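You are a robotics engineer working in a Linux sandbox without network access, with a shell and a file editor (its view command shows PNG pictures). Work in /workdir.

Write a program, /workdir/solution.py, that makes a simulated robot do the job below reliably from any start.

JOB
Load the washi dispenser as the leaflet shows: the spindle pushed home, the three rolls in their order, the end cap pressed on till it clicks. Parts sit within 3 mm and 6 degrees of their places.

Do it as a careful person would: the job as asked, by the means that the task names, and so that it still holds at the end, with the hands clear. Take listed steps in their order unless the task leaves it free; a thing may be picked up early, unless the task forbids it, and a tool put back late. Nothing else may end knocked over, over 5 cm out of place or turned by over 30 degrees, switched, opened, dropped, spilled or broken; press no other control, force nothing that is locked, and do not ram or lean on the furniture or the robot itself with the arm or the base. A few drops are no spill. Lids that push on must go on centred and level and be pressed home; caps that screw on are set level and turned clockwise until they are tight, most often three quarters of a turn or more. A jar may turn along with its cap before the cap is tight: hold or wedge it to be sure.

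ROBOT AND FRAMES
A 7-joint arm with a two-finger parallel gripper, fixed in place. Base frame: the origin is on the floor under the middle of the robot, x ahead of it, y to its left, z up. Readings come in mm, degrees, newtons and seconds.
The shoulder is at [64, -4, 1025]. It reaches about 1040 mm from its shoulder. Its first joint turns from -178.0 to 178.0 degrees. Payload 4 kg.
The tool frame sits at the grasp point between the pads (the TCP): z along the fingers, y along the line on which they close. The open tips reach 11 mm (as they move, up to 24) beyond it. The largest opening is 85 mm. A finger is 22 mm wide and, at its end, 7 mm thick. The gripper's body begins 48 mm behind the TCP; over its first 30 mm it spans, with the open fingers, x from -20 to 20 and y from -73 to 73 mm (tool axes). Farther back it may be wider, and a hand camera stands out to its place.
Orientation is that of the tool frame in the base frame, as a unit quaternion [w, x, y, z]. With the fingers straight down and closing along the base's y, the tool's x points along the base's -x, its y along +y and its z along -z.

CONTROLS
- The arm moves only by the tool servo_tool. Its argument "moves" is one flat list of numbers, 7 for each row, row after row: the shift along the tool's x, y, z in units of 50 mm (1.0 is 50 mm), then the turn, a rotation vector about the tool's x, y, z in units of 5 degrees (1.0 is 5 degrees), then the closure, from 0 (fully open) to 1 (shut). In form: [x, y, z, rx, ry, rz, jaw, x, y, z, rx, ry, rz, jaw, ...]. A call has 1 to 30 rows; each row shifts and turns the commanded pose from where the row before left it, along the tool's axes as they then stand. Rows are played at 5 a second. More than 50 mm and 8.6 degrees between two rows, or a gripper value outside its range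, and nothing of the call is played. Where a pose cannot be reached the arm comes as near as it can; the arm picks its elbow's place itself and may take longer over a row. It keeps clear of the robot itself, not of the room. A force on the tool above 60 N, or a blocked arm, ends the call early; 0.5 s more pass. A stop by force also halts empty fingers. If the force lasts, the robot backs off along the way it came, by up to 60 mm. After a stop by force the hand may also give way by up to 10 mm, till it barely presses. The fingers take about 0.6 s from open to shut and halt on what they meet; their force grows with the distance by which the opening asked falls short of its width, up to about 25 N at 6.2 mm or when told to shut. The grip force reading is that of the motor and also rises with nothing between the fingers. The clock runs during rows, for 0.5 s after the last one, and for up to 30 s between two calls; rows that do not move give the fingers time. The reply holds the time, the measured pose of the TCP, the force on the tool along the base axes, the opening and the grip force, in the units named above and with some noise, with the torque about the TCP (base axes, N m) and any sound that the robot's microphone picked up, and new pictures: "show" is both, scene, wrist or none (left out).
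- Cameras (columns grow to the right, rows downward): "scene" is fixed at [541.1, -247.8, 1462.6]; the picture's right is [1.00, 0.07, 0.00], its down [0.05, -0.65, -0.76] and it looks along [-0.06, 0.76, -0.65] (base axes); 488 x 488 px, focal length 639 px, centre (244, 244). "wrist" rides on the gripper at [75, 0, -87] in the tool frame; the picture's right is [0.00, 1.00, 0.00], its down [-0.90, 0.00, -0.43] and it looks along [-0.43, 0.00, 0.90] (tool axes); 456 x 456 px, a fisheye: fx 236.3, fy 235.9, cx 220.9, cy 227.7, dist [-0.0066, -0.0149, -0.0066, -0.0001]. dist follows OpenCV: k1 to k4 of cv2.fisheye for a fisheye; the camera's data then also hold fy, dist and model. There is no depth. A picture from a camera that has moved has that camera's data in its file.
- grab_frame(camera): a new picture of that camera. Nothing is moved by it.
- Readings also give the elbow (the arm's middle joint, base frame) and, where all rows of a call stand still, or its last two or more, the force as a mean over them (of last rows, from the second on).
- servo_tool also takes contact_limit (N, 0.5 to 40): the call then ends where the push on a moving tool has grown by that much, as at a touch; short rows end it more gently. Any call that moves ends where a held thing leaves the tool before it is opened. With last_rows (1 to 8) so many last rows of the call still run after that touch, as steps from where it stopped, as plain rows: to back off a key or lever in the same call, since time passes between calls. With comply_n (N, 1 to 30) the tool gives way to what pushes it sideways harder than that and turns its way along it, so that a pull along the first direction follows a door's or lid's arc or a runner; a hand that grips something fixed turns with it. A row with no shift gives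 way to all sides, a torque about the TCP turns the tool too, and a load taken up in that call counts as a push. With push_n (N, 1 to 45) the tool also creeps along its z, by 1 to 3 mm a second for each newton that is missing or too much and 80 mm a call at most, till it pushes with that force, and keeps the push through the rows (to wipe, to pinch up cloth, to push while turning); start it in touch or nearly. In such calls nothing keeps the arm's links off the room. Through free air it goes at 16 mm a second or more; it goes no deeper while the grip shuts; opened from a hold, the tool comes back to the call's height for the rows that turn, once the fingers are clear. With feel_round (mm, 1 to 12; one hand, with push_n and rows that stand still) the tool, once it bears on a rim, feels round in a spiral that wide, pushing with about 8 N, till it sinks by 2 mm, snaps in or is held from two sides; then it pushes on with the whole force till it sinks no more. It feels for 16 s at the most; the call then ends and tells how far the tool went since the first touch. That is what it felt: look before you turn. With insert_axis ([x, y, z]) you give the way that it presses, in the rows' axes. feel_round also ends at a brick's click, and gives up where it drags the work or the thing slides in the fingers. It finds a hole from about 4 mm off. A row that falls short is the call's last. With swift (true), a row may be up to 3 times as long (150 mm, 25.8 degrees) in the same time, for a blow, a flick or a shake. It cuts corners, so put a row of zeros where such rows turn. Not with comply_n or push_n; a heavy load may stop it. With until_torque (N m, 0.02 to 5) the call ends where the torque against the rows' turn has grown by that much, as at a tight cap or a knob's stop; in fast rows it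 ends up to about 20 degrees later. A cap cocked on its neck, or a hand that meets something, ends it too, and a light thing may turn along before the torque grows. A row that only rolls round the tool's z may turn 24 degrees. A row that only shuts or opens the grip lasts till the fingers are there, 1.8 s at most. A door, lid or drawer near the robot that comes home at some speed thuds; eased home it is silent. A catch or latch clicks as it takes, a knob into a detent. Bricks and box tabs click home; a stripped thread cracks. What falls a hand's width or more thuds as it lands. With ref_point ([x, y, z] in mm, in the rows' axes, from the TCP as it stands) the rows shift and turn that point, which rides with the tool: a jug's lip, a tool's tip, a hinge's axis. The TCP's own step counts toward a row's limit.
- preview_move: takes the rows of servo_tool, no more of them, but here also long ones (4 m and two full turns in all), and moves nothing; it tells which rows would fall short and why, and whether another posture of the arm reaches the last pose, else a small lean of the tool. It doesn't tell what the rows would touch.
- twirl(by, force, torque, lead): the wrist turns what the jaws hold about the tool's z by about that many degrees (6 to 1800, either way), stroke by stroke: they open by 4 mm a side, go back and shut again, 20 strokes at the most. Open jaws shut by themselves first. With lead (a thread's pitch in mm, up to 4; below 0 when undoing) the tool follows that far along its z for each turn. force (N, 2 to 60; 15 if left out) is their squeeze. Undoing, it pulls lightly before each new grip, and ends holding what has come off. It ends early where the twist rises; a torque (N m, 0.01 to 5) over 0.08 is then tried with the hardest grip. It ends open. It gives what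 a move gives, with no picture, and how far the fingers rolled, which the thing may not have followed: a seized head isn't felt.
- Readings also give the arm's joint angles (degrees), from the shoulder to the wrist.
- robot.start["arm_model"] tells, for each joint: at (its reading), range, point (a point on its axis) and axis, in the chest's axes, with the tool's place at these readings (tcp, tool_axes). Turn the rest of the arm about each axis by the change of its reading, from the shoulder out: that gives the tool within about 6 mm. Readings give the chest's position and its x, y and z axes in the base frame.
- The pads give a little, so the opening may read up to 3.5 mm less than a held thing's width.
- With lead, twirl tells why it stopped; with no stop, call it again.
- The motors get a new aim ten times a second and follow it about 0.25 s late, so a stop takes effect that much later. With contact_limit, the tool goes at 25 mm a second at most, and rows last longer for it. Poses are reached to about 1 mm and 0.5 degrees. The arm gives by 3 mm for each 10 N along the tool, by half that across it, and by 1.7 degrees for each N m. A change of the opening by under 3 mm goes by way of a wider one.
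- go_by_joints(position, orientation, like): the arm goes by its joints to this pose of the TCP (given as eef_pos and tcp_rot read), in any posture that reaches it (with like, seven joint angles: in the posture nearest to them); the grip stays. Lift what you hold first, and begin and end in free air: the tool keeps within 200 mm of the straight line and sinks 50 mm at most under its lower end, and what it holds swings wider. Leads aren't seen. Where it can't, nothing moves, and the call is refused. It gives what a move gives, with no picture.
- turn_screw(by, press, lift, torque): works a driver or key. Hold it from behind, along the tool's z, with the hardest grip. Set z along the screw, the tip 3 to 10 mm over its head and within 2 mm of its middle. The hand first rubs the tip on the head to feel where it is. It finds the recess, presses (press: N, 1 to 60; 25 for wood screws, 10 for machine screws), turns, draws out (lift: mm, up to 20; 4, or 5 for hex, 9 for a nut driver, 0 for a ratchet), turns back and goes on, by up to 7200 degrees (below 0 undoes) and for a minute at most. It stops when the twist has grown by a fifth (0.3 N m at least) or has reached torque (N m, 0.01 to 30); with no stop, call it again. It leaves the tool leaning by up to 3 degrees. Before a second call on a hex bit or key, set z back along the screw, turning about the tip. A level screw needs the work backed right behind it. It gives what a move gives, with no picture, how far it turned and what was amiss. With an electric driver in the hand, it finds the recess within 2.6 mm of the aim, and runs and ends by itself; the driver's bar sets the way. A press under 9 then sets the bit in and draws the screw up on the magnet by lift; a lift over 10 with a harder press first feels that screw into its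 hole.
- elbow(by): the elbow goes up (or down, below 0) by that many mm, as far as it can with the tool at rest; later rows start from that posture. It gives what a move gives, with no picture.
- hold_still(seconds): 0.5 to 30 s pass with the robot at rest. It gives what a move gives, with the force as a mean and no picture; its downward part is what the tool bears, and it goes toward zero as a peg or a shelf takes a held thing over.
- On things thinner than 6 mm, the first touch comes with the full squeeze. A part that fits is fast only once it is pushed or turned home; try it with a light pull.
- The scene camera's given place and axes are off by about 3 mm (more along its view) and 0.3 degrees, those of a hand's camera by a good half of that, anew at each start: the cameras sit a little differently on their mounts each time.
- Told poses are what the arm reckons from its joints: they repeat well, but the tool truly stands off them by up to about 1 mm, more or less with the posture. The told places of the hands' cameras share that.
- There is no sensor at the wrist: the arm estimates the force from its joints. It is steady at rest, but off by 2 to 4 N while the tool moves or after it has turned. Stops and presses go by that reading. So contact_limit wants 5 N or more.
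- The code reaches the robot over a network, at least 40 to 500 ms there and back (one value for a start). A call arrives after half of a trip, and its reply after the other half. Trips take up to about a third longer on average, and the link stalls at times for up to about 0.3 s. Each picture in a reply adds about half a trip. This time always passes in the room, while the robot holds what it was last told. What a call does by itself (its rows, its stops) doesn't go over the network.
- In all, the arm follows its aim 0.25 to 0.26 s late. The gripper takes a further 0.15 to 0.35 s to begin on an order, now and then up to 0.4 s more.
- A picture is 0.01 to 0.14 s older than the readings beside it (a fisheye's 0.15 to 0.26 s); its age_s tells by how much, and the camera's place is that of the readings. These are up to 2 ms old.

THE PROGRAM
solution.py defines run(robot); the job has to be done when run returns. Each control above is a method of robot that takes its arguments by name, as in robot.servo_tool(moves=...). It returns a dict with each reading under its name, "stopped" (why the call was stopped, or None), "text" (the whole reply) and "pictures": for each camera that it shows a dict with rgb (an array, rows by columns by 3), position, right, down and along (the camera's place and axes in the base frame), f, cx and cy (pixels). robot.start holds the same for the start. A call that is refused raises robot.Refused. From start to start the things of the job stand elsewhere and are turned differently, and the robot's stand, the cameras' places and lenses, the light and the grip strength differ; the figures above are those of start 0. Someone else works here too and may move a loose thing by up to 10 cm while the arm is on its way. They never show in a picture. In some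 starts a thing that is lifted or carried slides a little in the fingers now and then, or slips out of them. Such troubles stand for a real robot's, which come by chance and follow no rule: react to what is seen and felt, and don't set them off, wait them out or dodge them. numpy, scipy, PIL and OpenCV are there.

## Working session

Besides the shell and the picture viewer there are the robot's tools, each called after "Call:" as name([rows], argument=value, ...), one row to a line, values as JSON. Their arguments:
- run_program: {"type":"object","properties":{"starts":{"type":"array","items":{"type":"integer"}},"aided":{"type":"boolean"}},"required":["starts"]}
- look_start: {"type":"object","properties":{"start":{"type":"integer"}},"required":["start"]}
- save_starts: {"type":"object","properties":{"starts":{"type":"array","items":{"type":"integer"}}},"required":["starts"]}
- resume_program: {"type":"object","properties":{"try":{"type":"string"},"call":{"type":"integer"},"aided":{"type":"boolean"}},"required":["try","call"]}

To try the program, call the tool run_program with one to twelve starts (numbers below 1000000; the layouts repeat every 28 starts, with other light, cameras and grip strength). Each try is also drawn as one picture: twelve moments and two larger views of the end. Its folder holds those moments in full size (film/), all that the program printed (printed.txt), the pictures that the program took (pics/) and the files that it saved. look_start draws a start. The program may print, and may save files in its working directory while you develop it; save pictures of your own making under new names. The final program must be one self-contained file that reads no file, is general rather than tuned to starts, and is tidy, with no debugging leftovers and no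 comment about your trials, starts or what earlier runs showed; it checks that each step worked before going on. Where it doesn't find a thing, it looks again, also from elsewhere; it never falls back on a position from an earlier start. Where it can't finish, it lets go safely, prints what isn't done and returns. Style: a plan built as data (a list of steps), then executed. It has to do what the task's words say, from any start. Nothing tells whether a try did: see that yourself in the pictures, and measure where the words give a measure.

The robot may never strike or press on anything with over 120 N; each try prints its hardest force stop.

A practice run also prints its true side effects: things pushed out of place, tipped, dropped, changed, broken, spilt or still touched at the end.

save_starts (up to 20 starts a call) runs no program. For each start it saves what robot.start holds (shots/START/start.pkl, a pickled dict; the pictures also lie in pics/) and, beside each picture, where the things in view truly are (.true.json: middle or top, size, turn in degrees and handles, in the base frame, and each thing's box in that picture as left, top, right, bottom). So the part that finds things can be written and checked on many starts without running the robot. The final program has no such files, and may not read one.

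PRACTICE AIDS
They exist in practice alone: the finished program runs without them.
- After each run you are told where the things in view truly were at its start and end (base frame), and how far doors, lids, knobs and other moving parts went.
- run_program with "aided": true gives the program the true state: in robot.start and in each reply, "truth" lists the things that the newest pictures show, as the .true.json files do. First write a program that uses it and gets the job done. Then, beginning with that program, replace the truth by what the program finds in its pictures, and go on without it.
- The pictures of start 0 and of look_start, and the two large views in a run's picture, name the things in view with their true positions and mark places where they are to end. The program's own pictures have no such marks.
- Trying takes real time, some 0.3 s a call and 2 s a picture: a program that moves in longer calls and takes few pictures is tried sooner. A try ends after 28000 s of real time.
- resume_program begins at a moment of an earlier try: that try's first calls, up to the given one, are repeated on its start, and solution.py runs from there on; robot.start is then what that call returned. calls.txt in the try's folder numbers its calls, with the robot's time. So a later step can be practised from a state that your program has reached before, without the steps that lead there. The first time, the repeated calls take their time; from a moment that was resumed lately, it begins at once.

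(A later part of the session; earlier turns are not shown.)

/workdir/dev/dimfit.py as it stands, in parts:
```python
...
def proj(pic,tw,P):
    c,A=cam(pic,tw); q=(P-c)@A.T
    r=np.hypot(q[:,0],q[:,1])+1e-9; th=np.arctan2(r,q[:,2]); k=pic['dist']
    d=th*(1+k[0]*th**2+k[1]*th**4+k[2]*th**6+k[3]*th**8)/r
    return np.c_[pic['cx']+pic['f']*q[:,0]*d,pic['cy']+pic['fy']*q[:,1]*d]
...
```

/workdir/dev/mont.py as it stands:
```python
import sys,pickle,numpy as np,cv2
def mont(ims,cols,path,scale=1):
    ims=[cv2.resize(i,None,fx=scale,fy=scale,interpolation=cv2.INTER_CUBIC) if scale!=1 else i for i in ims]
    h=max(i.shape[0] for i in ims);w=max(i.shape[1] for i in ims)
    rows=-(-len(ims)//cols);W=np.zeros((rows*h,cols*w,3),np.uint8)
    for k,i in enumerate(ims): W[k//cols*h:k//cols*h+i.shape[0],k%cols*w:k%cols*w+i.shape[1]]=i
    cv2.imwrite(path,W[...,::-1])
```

Call:
run_program(starts=[41,28,29,30,31,32,33,34,35,36,37,38], aided=true)

```text
start 41: the program ran to its end; ended at 62 s after 31 calls; force stops 0; side effects: none; picture: runs/008_start41/film.png
truly, at the start (base frame, mm): washi dispenser middle [398.0, 432.0, 780.0], turned -97.0 degrees; wooden spindle middle [685.0, 122.0, 760.0], turned 22.0 degrees; pink washi roll middle [580.0, 307.0, 767.0], turned -113.0 degrees; green washi roll middle [547.0, 167.0, 767.0], turned 36.0 degrees; purple washi roll middle [514.0, 212.0, 767.0], turned 36.0 degrees; end cap middle [630.0, 284.0, 767.0], turned 67.0 degrees; roll rest middle [531.0, 190.0, 745.0], turned -54.0 degrees; spindle rest middle [688.0, 117.0, 745.0], turned -68.0 degrees; thick catalogue middle [697.0, -380.0, 896.0], turned -135.0 degrees; thick catalogue middle [661.0, -416.0, 896.0], turned -135.0 degrees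; roll rest middle [605.0, 295.0, 745.0], turned -23.0 degrees
truly, at the end (base frame, mm): washi dispenser middle [398.0, 432.0, 780.0], turned -97.0 degrees; wooden spindle middle [685.0, 122.0, 760.0], turned 22.0 degrees; pink washi roll middle [580.0, 307.0, 767.0], turned -113.0 degrees; end cap middle [630.0, 284.0, 767.0], turned 67.0 degrees; leaflet middle [600.0, 489.0, 883.0], turned -45.0 degrees; knurled end knob middle [296.0, 571.0, 758.0], turned -135.0 degrees; purple bead middle [257.0, 531.0, 757.0], turned -45.0 degrees; green bead middle [264.0, 603.0, 757.0], turned -45.0 degrees; bead board middle [244.0, 583.0, 748.0], turned -45.0 degrees; gold spacer middle [224.0, 564.0, 754.0], turned -45.0 degrees; roll rest middle [605.0, 295.0, 745.0], turned -23.0 degrees; gold spacer middle [231.0, 636.0, 754.0], turned -45.0 degrees; heart bead middle [192.0, 596.0, 760.0], turned -45.0 degrees; roll rest middle [531.0, 190.0, 745.0], turned -54.0 degrees; marble pen holder middle [148.0, 700.0, 762.0], turned -45.0 degrees; leaflet middle [292.0, 844.0, 883.0], turned -45.0 degrees
[648.  312.1 844.9] [649.17 311.9  842.7 ]
[657.5 321.8 837. ] [658.39 321.11 835.34]
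[569.3 389.2 857.2] [570.23 388.52 855.15]
[451.1 482.5 866.8] [451.88 482.3  864.97]

start 28: the program ran to its end; ended at 10 s after 9 calls; force stops 0; side effects: none; picture: runs/008_start28/film.png
truly, at the start (base frame, mm): washi dispenser middle [455.0, 570.0, 780.0], turned 76.0 degrees; wooden spindle middle [719.0, 250.0, 760.0], turned 37.0 degrees; pink washi roll middle [614.0, 457.0, 767.0], turned -137.0 degrees; green washi roll middle [585.0, 356.0, 767.0], turned 38.0 degrees; purple washi roll middle [551.0, 399.0, 767.0], turned 38.0 degrees; end cap middle [650.0, 416.0, 767.0], turned 43.0 degrees; purple bead middle [292.0, 637.0, 757.0], turned -45.0 degrees; gold spacer middle [259.0, 670.0, 754.0], turned -45.0 degrees; heart bead middle [227.0, 702.0, 760.0], turned -45.0 degrees; knurled end knob middle [332.0, 677.0, 758.0], turned -135.0 degrees; bead board middle [279.0, 689.0, 748.0], turned -45.0 degrees; green bead middle [299.0, 709.0, 757.0], turned -45.0 degrees; gold spacer middle [266.0, 742.0, 754.0], turned -45.0 degrees
truly, at the end (base frame, mm): washi dispenser middle [455.0, 570.0, 780.0], turned 76.0 degrees; wooden spindle middle [719.0, 250.0, 760.0], turned 37.0 degrees; pink washi roll middle [614.0, 457.0, 767.0], turned -137.0 degrees; green washi roll middle [585.0, 356.0, 767.0], turned 38.0 degrees; purple washi roll middle [551.0, 399.0, 767.0], turned 38.0 degrees; end cap middle [650.0, 416.0, 767.0], turned 43.0 degrees; spindle rest middle [723.0, 246.0, 745.0], turned -53.0 degrees; roll rest middle [569.0, 378.0, 745.0], turned -52.0 degrees; thick catalogue middle [733.0, -274.0, 896.0], turned -135.0 degrees; roll rest middle [632.0, 436.0, 745.0], turned -47.0 degrees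; thick catalogue middle [696.0, -310.0, 896.0], turned -135.0 degrees

start 29: the program ran to its end; ended at 11 s after 9 calls; force stops 0; side effects: none; picture: runs/008_start29/film.png
truly, at the start (base frame, mm): washi dispenser middle [413.0, 361.0, 780.0], turned 63.0 degrees; wooden spindle middle [668.0, 153.0, 760.0], turned 45.0 degrees; pink washi roll middle [618.0, 350.0, 767.0], turned -146.0 degrees; green washi roll middle [585.0, 257.0, 767.0], turned 58.0 degrees; purple washi roll middle [539.0, 287.0, 767.0], turned 58.0 degrees; end cap middle [647.0, 304.0, 767.0], turned 34.0 degrees; purple bead middle [221.0, 566.0, 757.0], turned -45.0 degrees; knurled end knob middle [261.0, 606.0, 758.0], turned -135.0 degrees; gold spacer middle [189.0, 599.0, 754.0], turned -45.0 degrees; bead board middle [209.0, 619.0, 748.0], turned -45.0 degrees; green bead middle [228.0, 639.0, 757.0], turned -45.0 degrees; heart bead middle [156.0, 631.0, 760.0], turned -45.0 degrees; gold spacer middle [196.0, 671.0, 754.0], turned -45.0 degrees; leaflet middle [588.0, 549.0, 883.0], turned -46.0 degrees
truly, at the end (base frame, mm): washi dispenser middle [413.0, 361.0, 780.0], turned 63.0 degrees; wooden spindle middle [668.0, 153.0, 760.0], turned 45.0 degrees; pink washi roll middle [618.0, 350.0, 767.0], turned -146.0 degrees; green washi roll middle [585.0, 257.0, 767.0], turned 58.0 degrees; purple washi roll middle [539.0, 287.0, 767.0], turned 58.0 degrees; end cap middle [647.0, 304.0, 767.0], turned 34.0 degrees; spindle rest middle [672.0, 149.0, 745.0], turned -45.0 degrees; roll rest middle [563.0, 273.0, 745.0], turned -32.0 degrees; roll rest middle [633.0, 327.0, 745.0], turned -56.0 degrees

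start 30: the program ran to its end; ended at 13 s after 9 calls; force stops 0; side effects: none; picture: runs/008_start30/film.png
truly, at the start (base frame, mm): washi dispenser middle [460.0, 337.0, 780.0], turned -23.0 degrees; wooden spindle middle [781.0, 50.0, 760.0], turned 62.0 degrees; pink washi roll middle [717.0, 195.0, 767.0], turned -151.0 degrees; green washi roll middle [628.0, 102.0, 767.0], turned 40.0 degrees; purple washi roll middle [593.0, 144.0, 767.0], turned 40.0 degrees; end cap middle [741.0, 146.0, 767.0], turned 28.0 degrees; roll rest middle [611.0, 124.0, 745.0], turned -50.0 degrees; roll rest middle [729.0, 171.0, 745.0], turned -61.0 degrees; leaflet middle [704.0, 421.0, 883.0], turned -42.0 degrees; purple bead middle [363.0, 425.0, 757.0], turned -45.0 degrees; knurled end knob middle [402.0, 465.0, 758.0], turned -135.0 degrees; spindle rest middle [787.0, 48.0, 745.0], turned -27.0 degrees
truly, at the end (base frame, mm): washi dispenser middle [460.0, 337.0, 780.0], turned -23.0 degrees; wooden spindle middle [781.0, 50.0, 760.0], turned 62.0 degrees; pink washi roll middle [717.0, 195.0, 767.0], turned -151.0 degrees; green washi roll middle [628.0, 102.0, 767.0], turned 40.0 degrees; purple washi roll middle [593.0, 144.0, 767.0], turned 40.0 degrees; end cap middle [741.0, 146.0, 767.0], turned 28.0 degrees; roll rest middle [611.0, 124.0, 745.0], turned -50.0 degrees; roll rest middle [729.0, 171.0, 745.0], turned -61.0 degrees; spindle rest middle [787.0, 48.0, 745.0], turned -27.0 degrees; leaflet middle [704.0, 421.0, 883.0], turned -42.0 degrees; purple bead middle [363.0, 425.0, 757.0], turned -45.0 degrees; knurled end knob middle [402.0, 465.0, 758.0], turned -135.0 degrees

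start 31: the program ran to its end; ended at 9 s after 9 calls; force stops 0; side effects: none; picture: runs/008_start31/film.png
truly, at the start (base frame, mm): washi dispenser middle [427.0, 545.0, 780.0], turned 141.0 degrees; wooden spindle middle [741.0, 174.0, 760.0], turned 59.0 degrees; pink washi roll middle [597.0, 408.0, 767.0], turned -148.0 degrees; green washi roll middle [597.0, 230.0, 767.0], turned 66.0 degrees; purple washi roll middle [546.0, 252.0, 767.0], turned 66.0 degrees; end cap middle [624.0, 360.0, 767.0], turned 31.0 degrees; roll rest middle [572.0, 242.0, 745.0], turned -24.0 degrees; roll rest middle [611.0, 384.0, 745.0], turned -58.0 degrees; leaflet middle [638.0, 557.0, 883.0], turned -44.0 degrees; spindle rest middle [747.0, 172.0, 745.0], turned -31.0 degrees
truly, at the end (base frame, mm): washi dispenser middle [427.0, 545.0, 780.0], turned 141.0 degrees; wooden spindle middle [741.0, 174.0, 760.0], turned 59.0 degrees; pink washi roll middle [597.0, 408.0, 767.0], turned -148.0 degrees; green washi roll middle [597.0, 230.0, 767.0], turned 66.0 degrees; purple washi roll middle [546.0, 252.0, 767.0], turned 66.0 degrees; end cap middle [624.0, 360.0, 767.0], turned 31.0 degrees; roll rest middle [572.0, 242.0, 745.0], turned -24.0 degrees; spindle rest middle [747.0, 172.0, 745.0], turned -31.0 degrees; roll rest middle [611.0, 384.0, 745.0], turned -58.0 degrees

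start 32: the program ran to its end; ended at 16 s after 10 calls; force stops 0; side effects: none; picture: runs/008_start32/film.png
truly, at the start (base frame, mm): washi dispenser middle [547.0, 407.0, 780.0], turned 24.0 degrees; wooden spindle middle [791.0, 166.0, 760.0], turned 60.0 degrees; pink washi roll middle [689.0, 276.0, 767.0], turned -130.0 degrees; green washi roll middle [708.0, 64.0, 767.0], turned 29.0 degrees; purple washi roll middle [681.0, 112.0, 767.0], turned 29.0 degrees; end cap middle [730.0, 239.0, 767.0], turned 50.0 degrees; roll rest middle [695.0, 88.0, 745.0], turned -61.0 degrees; thick catalogue middle [839.0, -450.0, 896.0], turned -135.0 degrees; thick catalogue middle [803.0, -487.0, 896.0], turned -135.0 degrees
truly, at the end (base frame, mm): washi dispenser middle [547.0, 407.0, 780.0], turned 24.0 degrees; wooden spindle middle [791.0, 166.0, 760.0], turned 60.0 degrees; pink washi roll middle [689.0, 276.0, 767.0], turned -130.0 degrees; green washi roll middle [708.0, 64.0, 767.0], turned 29.0 degrees; purple washi roll middle [681.0, 112.0, 767.0], turned 29.0 degrees; end cap middle [730.0, 239.0, 767.0], turned 50.0 degrees; roll rest middle [695.0, 88.0, 745.0], turned -61.0 degrees; roll rest middle [709.0, 257.0, 745.0], turned -40.0 degrees; spindle rest middle [797.0, 163.0, 745.0], turned -30.0 degrees; leaflet middle [753.0, 445.0, 883.0], turned -45.0 degrees; purple bead middle [398.0, 460.0, 757.0], turned -45.0 degrees

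start 33: the program ran to its end; ended at 9 s after 9 calls; force stops 0; side effects: none; picture: runs/008_start33/film.png
truly, at the start (base frame, mm): washi dispenser middle [603.0, 325.0, 780.0], turned 87.0 degrees; pink washi roll middle [723.0, 260.0, 767.0], turned -127.0 degrees; green washi roll middle [700.0, 180.0, 767.0], turned 42.0 degrees; purple washi roll middle [663.0, 221.0, 767.0], turned 42.0 degrees; end cap middle [766.0, 226.0, 767.0], turned 53.0 degrees; purple bead middle [363.0, 496.0, 757.0], turned -45.0 degrees; knurled end knob middle [402.0, 535.0, 758.0], turned -135.0 degrees; gold spacer middle [330.0, 528.0, 754.0], turned -45.0 degrees; bead board middle [350.0, 548.0, 748.0], turned -45.0 degrees; green bead middle [370.0, 568.0, 757.0], turned -45.0 degrees; heart bead middle [298.0, 561.0, 760.0], turned -45.0 degrees; gold spacer middle [337.0, 600.0, 754.0], turned -45.0 degrees; leaflet middle [728.0, 455.0, 883.0], turned -48.0 degrees; roll rest middle [682.0, 202.0, 745.0], turned -48.0 degrees
truly, at the end (base frame, mm): washi dispenser middle [603.0, 325.0, 780.0], turned 87.0 degrees; wooden spindle middle [713.0, 63.0, 760.0], turned 40.0 degrees; pink washi roll middle [723.0, 260.0, 767.0], turned -127.0 degrees; green washi roll middle [700.0, 180.0, 767.0], turned 42.0 degrees; purple washi roll middle [663.0, 221.0, 767.0], turned 42.0 degrees; end cap middle [766.0, 226.0, 767.0], turned 53.0 degrees; spindle rest middle [718.0, 59.0, 745.0], turned -50.0 degrees; roll rest middle [682.0, 202.0, 745.0], turned -48.0 degrees; roll rest middle [745.0, 243.0, 745.0], turned -37.0 degrees; leaflet middle [728.0, 455.0, 883.0], turned -48.0 degrees

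start 34: the program ran to its end; ended at 9 s after 9 calls; force stops 0; side effects: none; picture: runs/008_start34/film.png
truly, at the start (base frame, mm): washi dispenser middle [483.0, 323.0, 780.0], turned -67.0 degrees; wooden spindle middle [820.0, 111.0, 760.0], turned 40.0 degrees; pink washi roll middle [595.0, 243.0, 767.0], turned -138.0 degrees; green washi roll middle [675.0, 80.0, 767.0], turned 47.0 degrees; purple washi roll middle [635.0, 117.0, 767.0], turned 47.0 degrees; end cap middle [630.0, 201.0, 767.0], turned 41.0 degrees; heart bead middle [298.0, 490.0, 760.0], turned -45.0 degrees; gold spacer middle [330.0, 457.0, 754.0], turned -45.0 degrees; purple bead middle [363.0, 425.0, 757.0], turned -45.0 degrees; bead board middle [350.0, 477.0, 748.0], turned -45.0 degrees; marble pen holder middle [255.0, 594.0, 762.0], turned -45.0 degrees; gold spacer middle [337.0, 530.0, 754.0], turned -45.0 degrees; green bead middle [370.0, 497.0, 757.0], turned -45.0 degrees; knurled end knob middle [402.0, 465.0, 758.0], turned -135.0 degrees
truly, at the end (base frame, mm): washi dispenser middle [483.0, 323.0, 780.0], turned -67.0 degrees; wooden spindle middle [820.0, 111.0, 760.0], turned 40.0 degrees; pink washi roll middle [595.0, 243.0, 767.0], turned -138.0 degrees; green washi roll middle [675.0, 80.0, 767.0], turned 47.0 degrees; purple washi roll middle [635.0, 117.0, 767.0], turned 47.0 degrees; end cap middle [630.0, 201.0, 767.0], turned 41.0 degrees; roll rest middle [656.0, 99.0, 745.0], turned -43.0 degrees; roll rest middle [612.0, 222.0, 745.0], turned -48.0 degrees; spindle rest middle [824.0, 107.0, 745.0], turned -50.0 degrees; leaflet middle [687.0, 398.0, 883.0], turned -48.0 degrees; purple bead middle [363.0,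 425.0, 757.0], turned -45.0 degrees; knurled end knob middle [402.0, 465.0, 758.0], turned -135.0 degrees

start 35: the program ran to its end; ended at 10 s after 9 calls; force stops 0; side effects: none; picture: runs/008_start35/film.png
truly, at the start (base frame, mm): washi dispenser middle [438.0, 378.0, 780.0], turned 104.0 degrees; wooden spindle middle [694.0, 67.0, 760.0], turned 35.0 degrees; pink washi roll middle [536.0, 280.0, 767.0], turned -135.0 degrees; green washi roll middle [544.0, 139.0, 767.0], turned 62.0 degrees; purple washi roll middle [496.0, 165.0, 767.0], turned 62.0 degrees; end cap middle [573.0, 239.0, 767.0], turned 44.0 degrees; roll rest middle [520.0, 153.0, 745.0], turned -28.0 degrees; roll rest middle [554.0, 259.0, 745.0], turned -45.0 degrees; leaflet middle [604.0, 462.0, 883.0], turned -45.0 degrees; spindle rest middle [698.0, 63.0, 745.0], turned -55.0 degrees
truly, at the end (base frame, mm): washi dispenser middle [438.0, 378.0, 780.0], turned 104.0 degrees; wooden spindle middle [694.0, 67.0, 760.0], turned 35.0 degrees; pink washi roll middle [536.0, 280.0, 767.0], turned -135.0 degrees; green washi roll middle [544.0, 139.0, 767.0], turned 62.0 degrees; purple washi roll middle [496.0, 165.0, 767.0], turned 62.0 degrees; end cap middle [573.0, 239.0, 767.0], turned 44.0 degrees; roll rest middle [520.0, 153.0, 745.0], turned -28.0 degrees; spindle rest middle [698.0, 63.0, 745.0], turned -55.0 degrees; roll rest middle [554.0, 259.0, 745.0], turned -45.0 degrees; leaflet middle [604.0, 462.0, 883.0], turned -45.0 degrees

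start 36: the program ran to its end; ended at 10 s after 9 calls; force stops 0; side effects: none; picture: runs/008_start36/film.png
truly, at the start (base frame, mm): washi dispenser middle [406.0, 490.0, 780.0], turned 142.0 degrees; wooden spindle middle [770.0, 187.0, 760.0], turned 68.0 degrees; pink washi roll middle [616.0, 357.0, 767.0], turned -136.0 degrees; green washi roll middle [624.0, 197.0, 767.0], turned 43.0 degrees; purple washi roll middle [586.0, 237.0, 767.0], turned 43.0 degrees; end cap middle [652.0, 317.0, 767.0], turned 44.0 degrees; purple bead middle [292.0, 566.0, 757.0], turned -45.0 degrees; heart bead middle [227.0, 631.0, 760.0], turned -45.0 degrees
truly, at the end (base frame, mm): washi dispenser middle [406.0, 490.0, 780.0], turned 142.0 degrees; wooden spindle middle [770.0, 187.0, 760.0], turned 68.0 degrees; pink washi roll middle [616.0, 357.0, 767.0], turned -136.0 degrees; green washi roll middle [624.0, 197.0, 767.0], turned 43.0 degrees; purple washi roll middle [586.0, 237.0, 767.0], turned 43.0 degrees; end cap middle [652.0, 317.0, 767.0], turned 44.0 degrees; roll rest middle [606.0, 218.0, 745.0], turned -47.0 degrees; spindle rest middle [776.0, 186.0, 745.0], turned -22.0 degrees; roll rest middle [634.0, 337.0, 745.0], turned -46.0 degrees

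start 37: the program ran to its end; ended at 9 s after 9 calls; force stops 0; side effects: none; picture: runs/008_start37/film.png
truly, at the start (base frame, mm): washi dispenser middle [550.0, 379.0, 780.0], turned 130.0 degrees; wooden spindle middle [757.0, 169.0, 760.0], turned 22.0 degrees; pink washi roll middle [661.0, 335.0, 767.0], turned -141.0 degrees; green washi roll middle [607.0, 198.0, 767.0], turned 43.0 degrees; purple washi roll middle [570.0, 238.0, 767.0], turned 43.0 degrees; end cap middle [694.0, 291.0, 767.0], turned 39.0 degrees; purple bead middle [292.0, 566.0, 757.0], turned -45.0 degrees; gold spacer middle [259.0, 599.0, 754.0], turned -45.0 degrees; knurled end knob middle [332.0, 606.0, 758.0], turned -135.0 degrees; heart bead middle [227.0, 631.0, 760.0], turned -45.0 degrees; bead board middle [279.0, 619.0, 748.0], turned -45.0 degrees; green bead middle [299.0, 639.0, 757.0], turned -45.0 degrees; gold spacer middle [266.0, 671.0, 754.0], turned -45.0 degrees
truly, at the end (base frame, mm): washi dispenser middle [550.0, 379.0, 780.0], turned 130.0 degrees; wooden spindle middle [757.0, 169.0, 760.0], turned 22.0 degrees; pink washi roll middle [661.0, 335.0, 767.0], turned -141.0 degrees; green washi roll middle [607.0, 198.0, 767.0], turned 43.0 degrees; purple washi roll middle [570.0, 238.0, 767.0], turned 43.0 degrees; end cap middle [694.0, 291.0, 767.0], turned 39.0 degrees; roll rest middle [589.0, 219.0, 745.0], turned -47.0 degrees; spindle rest middle [760.0, 164.0, 745.0], turned -68.0 degrees; roll rest middle [677.0, 313.0, 745.0], turned -51.0 degrees

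start 38: the program ran to its end; ended at 13 s after 9 calls; force stops 0; side effects: none; picture: runs/008_start38/film.png
truly, at the start (base frame, mm): washi dispenser middle [505.0, 293.0, 780.0], turned 81.0 degrees; wooden spindle middle [675.0, 40.0, 760.0], turned 57.0 degrees; pink washi roll middle [638.0, 235.0, 767.0], turned -128.0 degrees; green washi roll middle [615.0, 168.0, 767.0], turned 46.0 degrees; purple washi roll middle [576.0, 206.0, 767.0], turned 46.0 degrees; end cap middle [680.0, 199.0, 767.0], turned 51.0 degrees; purple bead middle [292.0, 496.0, 757.0], turned -45.0 degrees; knurled end knob middle [332.0, 535.0, 758.0], turned -135.0 degrees; gold spacer middle [260.0, 528.0, 754.0], turned -45.0 degrees; bead board middle [279.0, 548.0, 748.0], turned -45.0 degrees; green bead middle [299.0, 568.0, 757.0], turned -45.0 degrees; heart bead middle [227.0, 561.0, 760.0], turned -45.0 degrees; leaflet middle [645.0, 454.0, 883.0], turned -47.0 degrees; gold spacer middle [267.0, 600.0, 754.0], turned -45.0 degrees; roll rest middle [596.0, 188.0, 745.0], turned -44.0 degrees; roll rest middle [659.0, 217.0, 745.0], turned -38.0 degrees
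truly, at the end (base frame, mm): washi dispenser middle [505.0, 293.0, 780.0], turned 81.0 degrees; wooden spindle middle [675.0, 40.0, 760.0], turned 57.0 degrees; pink washi roll middle [638.0, 235.0, 767.0], turned -128.0 degrees; green washi roll middle [615.0, 168.0, 767.0], turned 46.0 degrees; purple washi roll middle [576.0, 206.0, 767.0], turned 46.0 degrees; end cap middle [680.0, 199.0, 767.0], turned 51.0 degrees; roll rest middle [596.0, 188.0, 745.0], turned -44.0 degrees; spindle rest middle [680.0, 38.0, 745.0], turned -33.0 degrees; roll rest middle [659.0, 217.0, 745.0], turned -38.0 degrees; leaflet middle [645.0, 454.0, 883.0], turned -47.0 degrees
```

```bash
cd /workdir; ls runs; python3 -c "
import sys,glob;sys.path.insert(0,'dev')
from mont import *
L=pickle.load(open(glob.glob('runs/*_start41/log.pkl')[0],'rb'))
print(len(L))
mont([l['pic']['rgb'][130:330,120:320] for l in L[3:]],2,'v/a.png',3.5)
"
```

```text
003_start2
004_start15
005_start15
006_start19
007_start13
008_start28
008_start29
008_start30
008_start31
008_start32
008_start33
008_start34
008_start35
008_start36
008_start37
008_start38
008_start41
7
```

View /workdir/v/a.png

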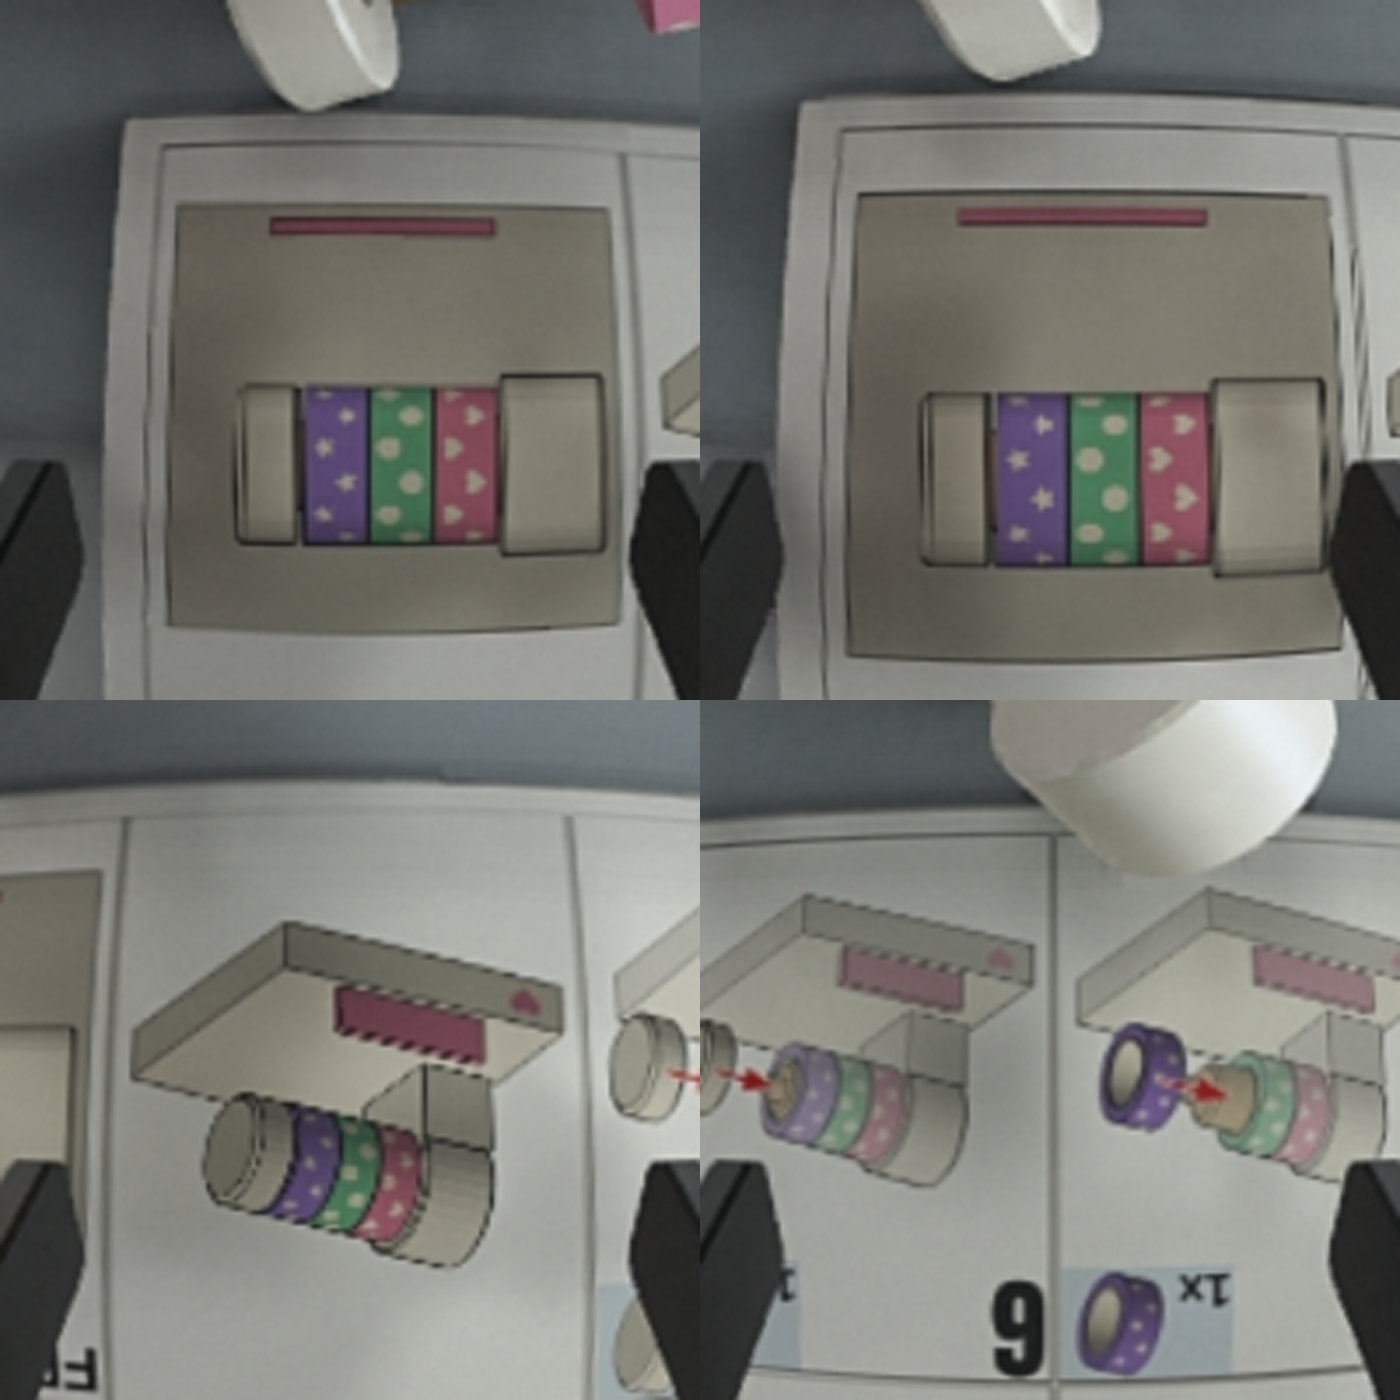

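```bash
cd /workdir
python3 -c "
import sys,glob;sys.path.insert(0,'dev')
from dimfit import *
L=pickle.load(open(glob.glob('runs/*_start41/log.pkl')[0],'rb'))
out=[]
for l,C in [(L[3],[(609,210),(177,206),(167,626),(619,625)]),(L[4],[(628,198),(159,195),(147,655),(641,650)])]:
    p=l['pic'];K=np.array([[p['f'],0,p['cx']],[0,p['fy'],p['cy']],[0,0,1]])
    uv=(np.array(C,float)+.5)/3.5-.5+[120,130]
    n=cv2.fisheye.undistortPoints(uv[None],K,p['dist'])[0]
    Hm=cv2.getPerspectiveTransform(np.float32([[-30,0],[80,0],[80,105],[-30,105]]),n.astype(np.float32))
    X,Y=np.meshgrid(np.arange(-35,85,.1),np.arange(-3,108,.1))
    q=cv2.perspectiveTransform(np.stack([X,Y],-1),Hm)
    m=cv2.fisheye.distortPoints(q.reshape(1,-1,2),K,p['dist']).reshape(q.shape).astype(np.float32)
    im=cv2.remap(p['rgb'],m[...,0],m[...,1],cv2.INTER_CUBIC);out.append(im[400:950])
    from scipy.signal import find_peaks
    for name,pr in [('x',im[560:800].mean((0,2))),('blade',im[60:80].mean((0,2)))]:
        print(name,np.round(find_peaks(-pr,prominence=5)[0]*.1-35,1))
    pr=im[:,130:300].mean((1,2));print('y',np.round(find_peaks(-pr,prominence=5)[0]*.1-3,1))
    pr=im[:,550:800].mean((1,2));print('y',np.round(find_peaks(-pr,prominence=5)[0]*.1-3,1))
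mont(out[1:],1,'v/a.png',.8)
"
```

```text
x [-29.1 -25.6   0.6   9.1  16.4  23.9  31.6  39.3  47.4  61.3  63.3  79.3]
blade [-28.8   1.2  54.7  79.7]
y [  0.1  42.8  86.  104.5]
y [  0.2   3.7   7.1  46.3  49.1  57.   64.3  72.9  79.8  83.1  92.5 104.5]
x [-29.8 -25.6 -15.6   0.6   9.   16.4  24.2  31.4  39.3  48.9  61.2  63.3  79.5]
blade [-29.1   0.4  55.   79.6]
y [ -0.2  43.1  86.2 104.6]
y [ -0.2   4.6   7.2  10.7  46.4  49.5  57.1  63.9  73.2  83.2 104.6]
```

View /workdir/v/a.png

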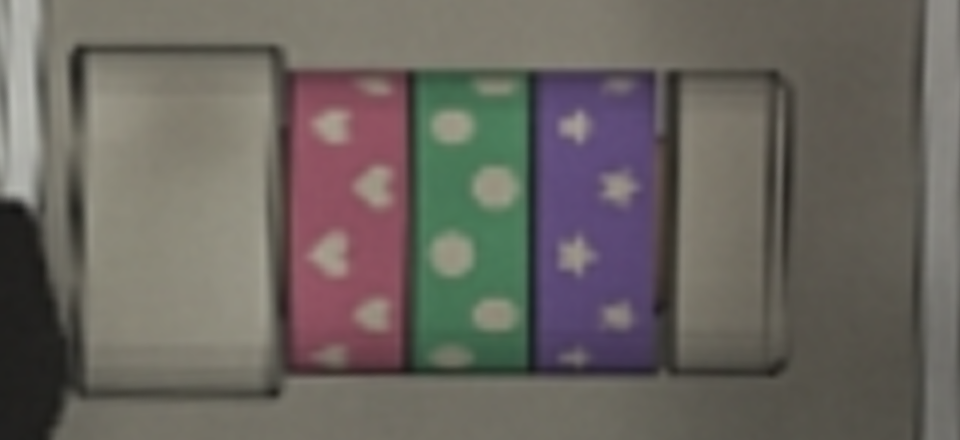

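```bash
cd /workdir
cat > dev/stat.py <<'EOF'
import sys,glob,os;sys.path.insert(0,'dev')
from dimfit import *
ims=[]
for f in sorted(glob.glob('runs/008*/log.pkl')):
    L=pickle.load(open(f,'rb'));T=L[2]['truth'];l=L[1];p=l['pic']
    ims.append(p['rgb'][60:350,20:380])
    im=np.log(cv2.GaussianBlur(p['rgb'].astype(np.float32),(0,0),.7)+4)
    F=np.stack([im[...,0]-im[...,1],im[...,2]-im[...,1],im.mean(2)],-1)
    def at(P):
        uv=np.round(proj(p,np.zeros(6),np.atleast_2d(P))).astype(int).clip(0,455);return F[uv[:,1],uv[:,0]]
    c=np.array(T['green washi roll']['centre']);g=np.random.rand(300,3)*[160,160,0]+[c[0]-60,c[1]-80,740]
    tb=np.median(at(g),0);o=f[-10:-8]+' tb'+str(tb)
    for n,dz in [('pink washi roll',18),('green washi roll',18),('purple washi roll',18),('end cap',18),('wooden spindle',12),('washi dispenser',-20)]:
        c=np.array(T[n]['centre'])+[0,0,dz];g=c+(np.random.rand(50,3)-.5)*[9,9,0]
        o+=' '+n[:3]+str(np.median(at(g),0)-tb)
    print(o)
mont(ims,4,'v/a.png')
EOF
mv dev/stat.py dev/cstat.py; python3 dev/cstat.py
```

```text
28 tb[ 0.08 -0.05  4.75] pin[0.29 0.08 0.53] gre[-0.3  -0.22  0.23] pur[0.19 0.37 0.44] end[ 0.03 -0.06  0.68] woo[ 0.21 -0.33  0.02] was[ 0.06 -0.08  0.5 ]
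29 tb[ 0.04 -0.09  4.64] pin[0.4  0.11 0.34] gre[-0.27 -0.22  0.25] pur[0.19 0.39 0.48] end[ 0.05 -0.07  0.44] woo[ 0.18 -0.3   0.28] was[ 0.03 -0.05  0.75]
30 tb[ 0.05 -0.08  4.73] pin[ 0.07 -0.02 -0.61] gre[-0.24 -0.16  0.25] pur[0.18 0.31 0.24] end[ 0.03 -0.04 -0.89] woo[ 0.16 -0.26  0.11] was[ 0.06 -0.08  0.25]
31 tb[ 0.01 -0.07  4.66] pin[0.33 0.1  0.57] gre[-0.25 -0.2   0.24] pur[0.21 0.37 0.27] end[ 0.05 -0.07  0.58] woo[ 0.04 -0.04  0.1 ] was[ 0.03 -0.05  0.64]
32 tb[ 0.06 -0.    4.8 ] pin[ 0.37  0.12 -0.08] gre[-0.25 -0.16  0.31] pur[0.14 0.34 0.25] end[-0.   -0.04  0.28] woo[ 0.07 -0.07 -1.06] was[ 0.01 -0.07  0.46]
33 tb[ 0.09 -0.08  4.39] pin[0.4  0.17 0.41] gre[ 0.01 -0.01 -0.54] pur[0.13 0.35 0.41] end[-0.02 -0.01  0.7 ] woo[ 0.14 -0.28  0.44] was[ 0.01 -0.06  0.58]
34 tb[ 0.07 -0.08  4.63] pin[0.41 0.11 0.35] gre[-0.27 -0.2   0.35] pur[0.17 0.35 0.35] end[ 0.03 -0.06  0.61] woo[ 0.03 -0.02 -0.58] was[ 0.04 -0.07  0.45]
35 tb[ 0.   -0.05  4.76] pin[0.46 0.14 0.36] gre[-0.23 -0.19  0.27] pur[0.19 0.34 0.24] end[ 0.05 -0.07  0.44] woo[ 0.2  -0.33  0.3 ] was[ 0.04 -0.06  0.61]
36 tb[ 0.05 -0.04  4.64] pin[0.41 0.1  0.29] gre[-0.24 -0.18  0.38] pur[0.23 0.39 0.18] end[ 0.05 -0.07  0.45] woo[ 0.17 -0.27  0.21] was[ 0.01 -0.02  0.8 ]
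37 tb[ 0.01 -0.06  4.58] pin[0.41 0.09 0.25] gre[-0.29 -0.19  0.42] pur[0.21 0.38 0.22] end[ 0.03 -0.05  0.5 ] woo[-0.04  0.03  0.29] was[ 0.05 -0.09  0.67]
38 tb[ 0.04 -0.07  4.92] pin[0.42 0.12 0.2 ] gre[-0.24 -0.17  0.33] pur[0.18 0.34 0.17] end[ 0.01 -0.01  0.04] woo[ 0.19 -0.33  0.15] was[ 0.04 -0.06  0.5 ]
41 tb[-0.06  0.03  4.65] pin[0.46 0.13 0.34] gre[-0.25 -0.2   0.32] pur[0.19 0.37 0.34] end[ 0.06 -0.08  0.44] woo[ 0.2  -0.33  0.23] was[ 0.05 -0.08  0.59]
```

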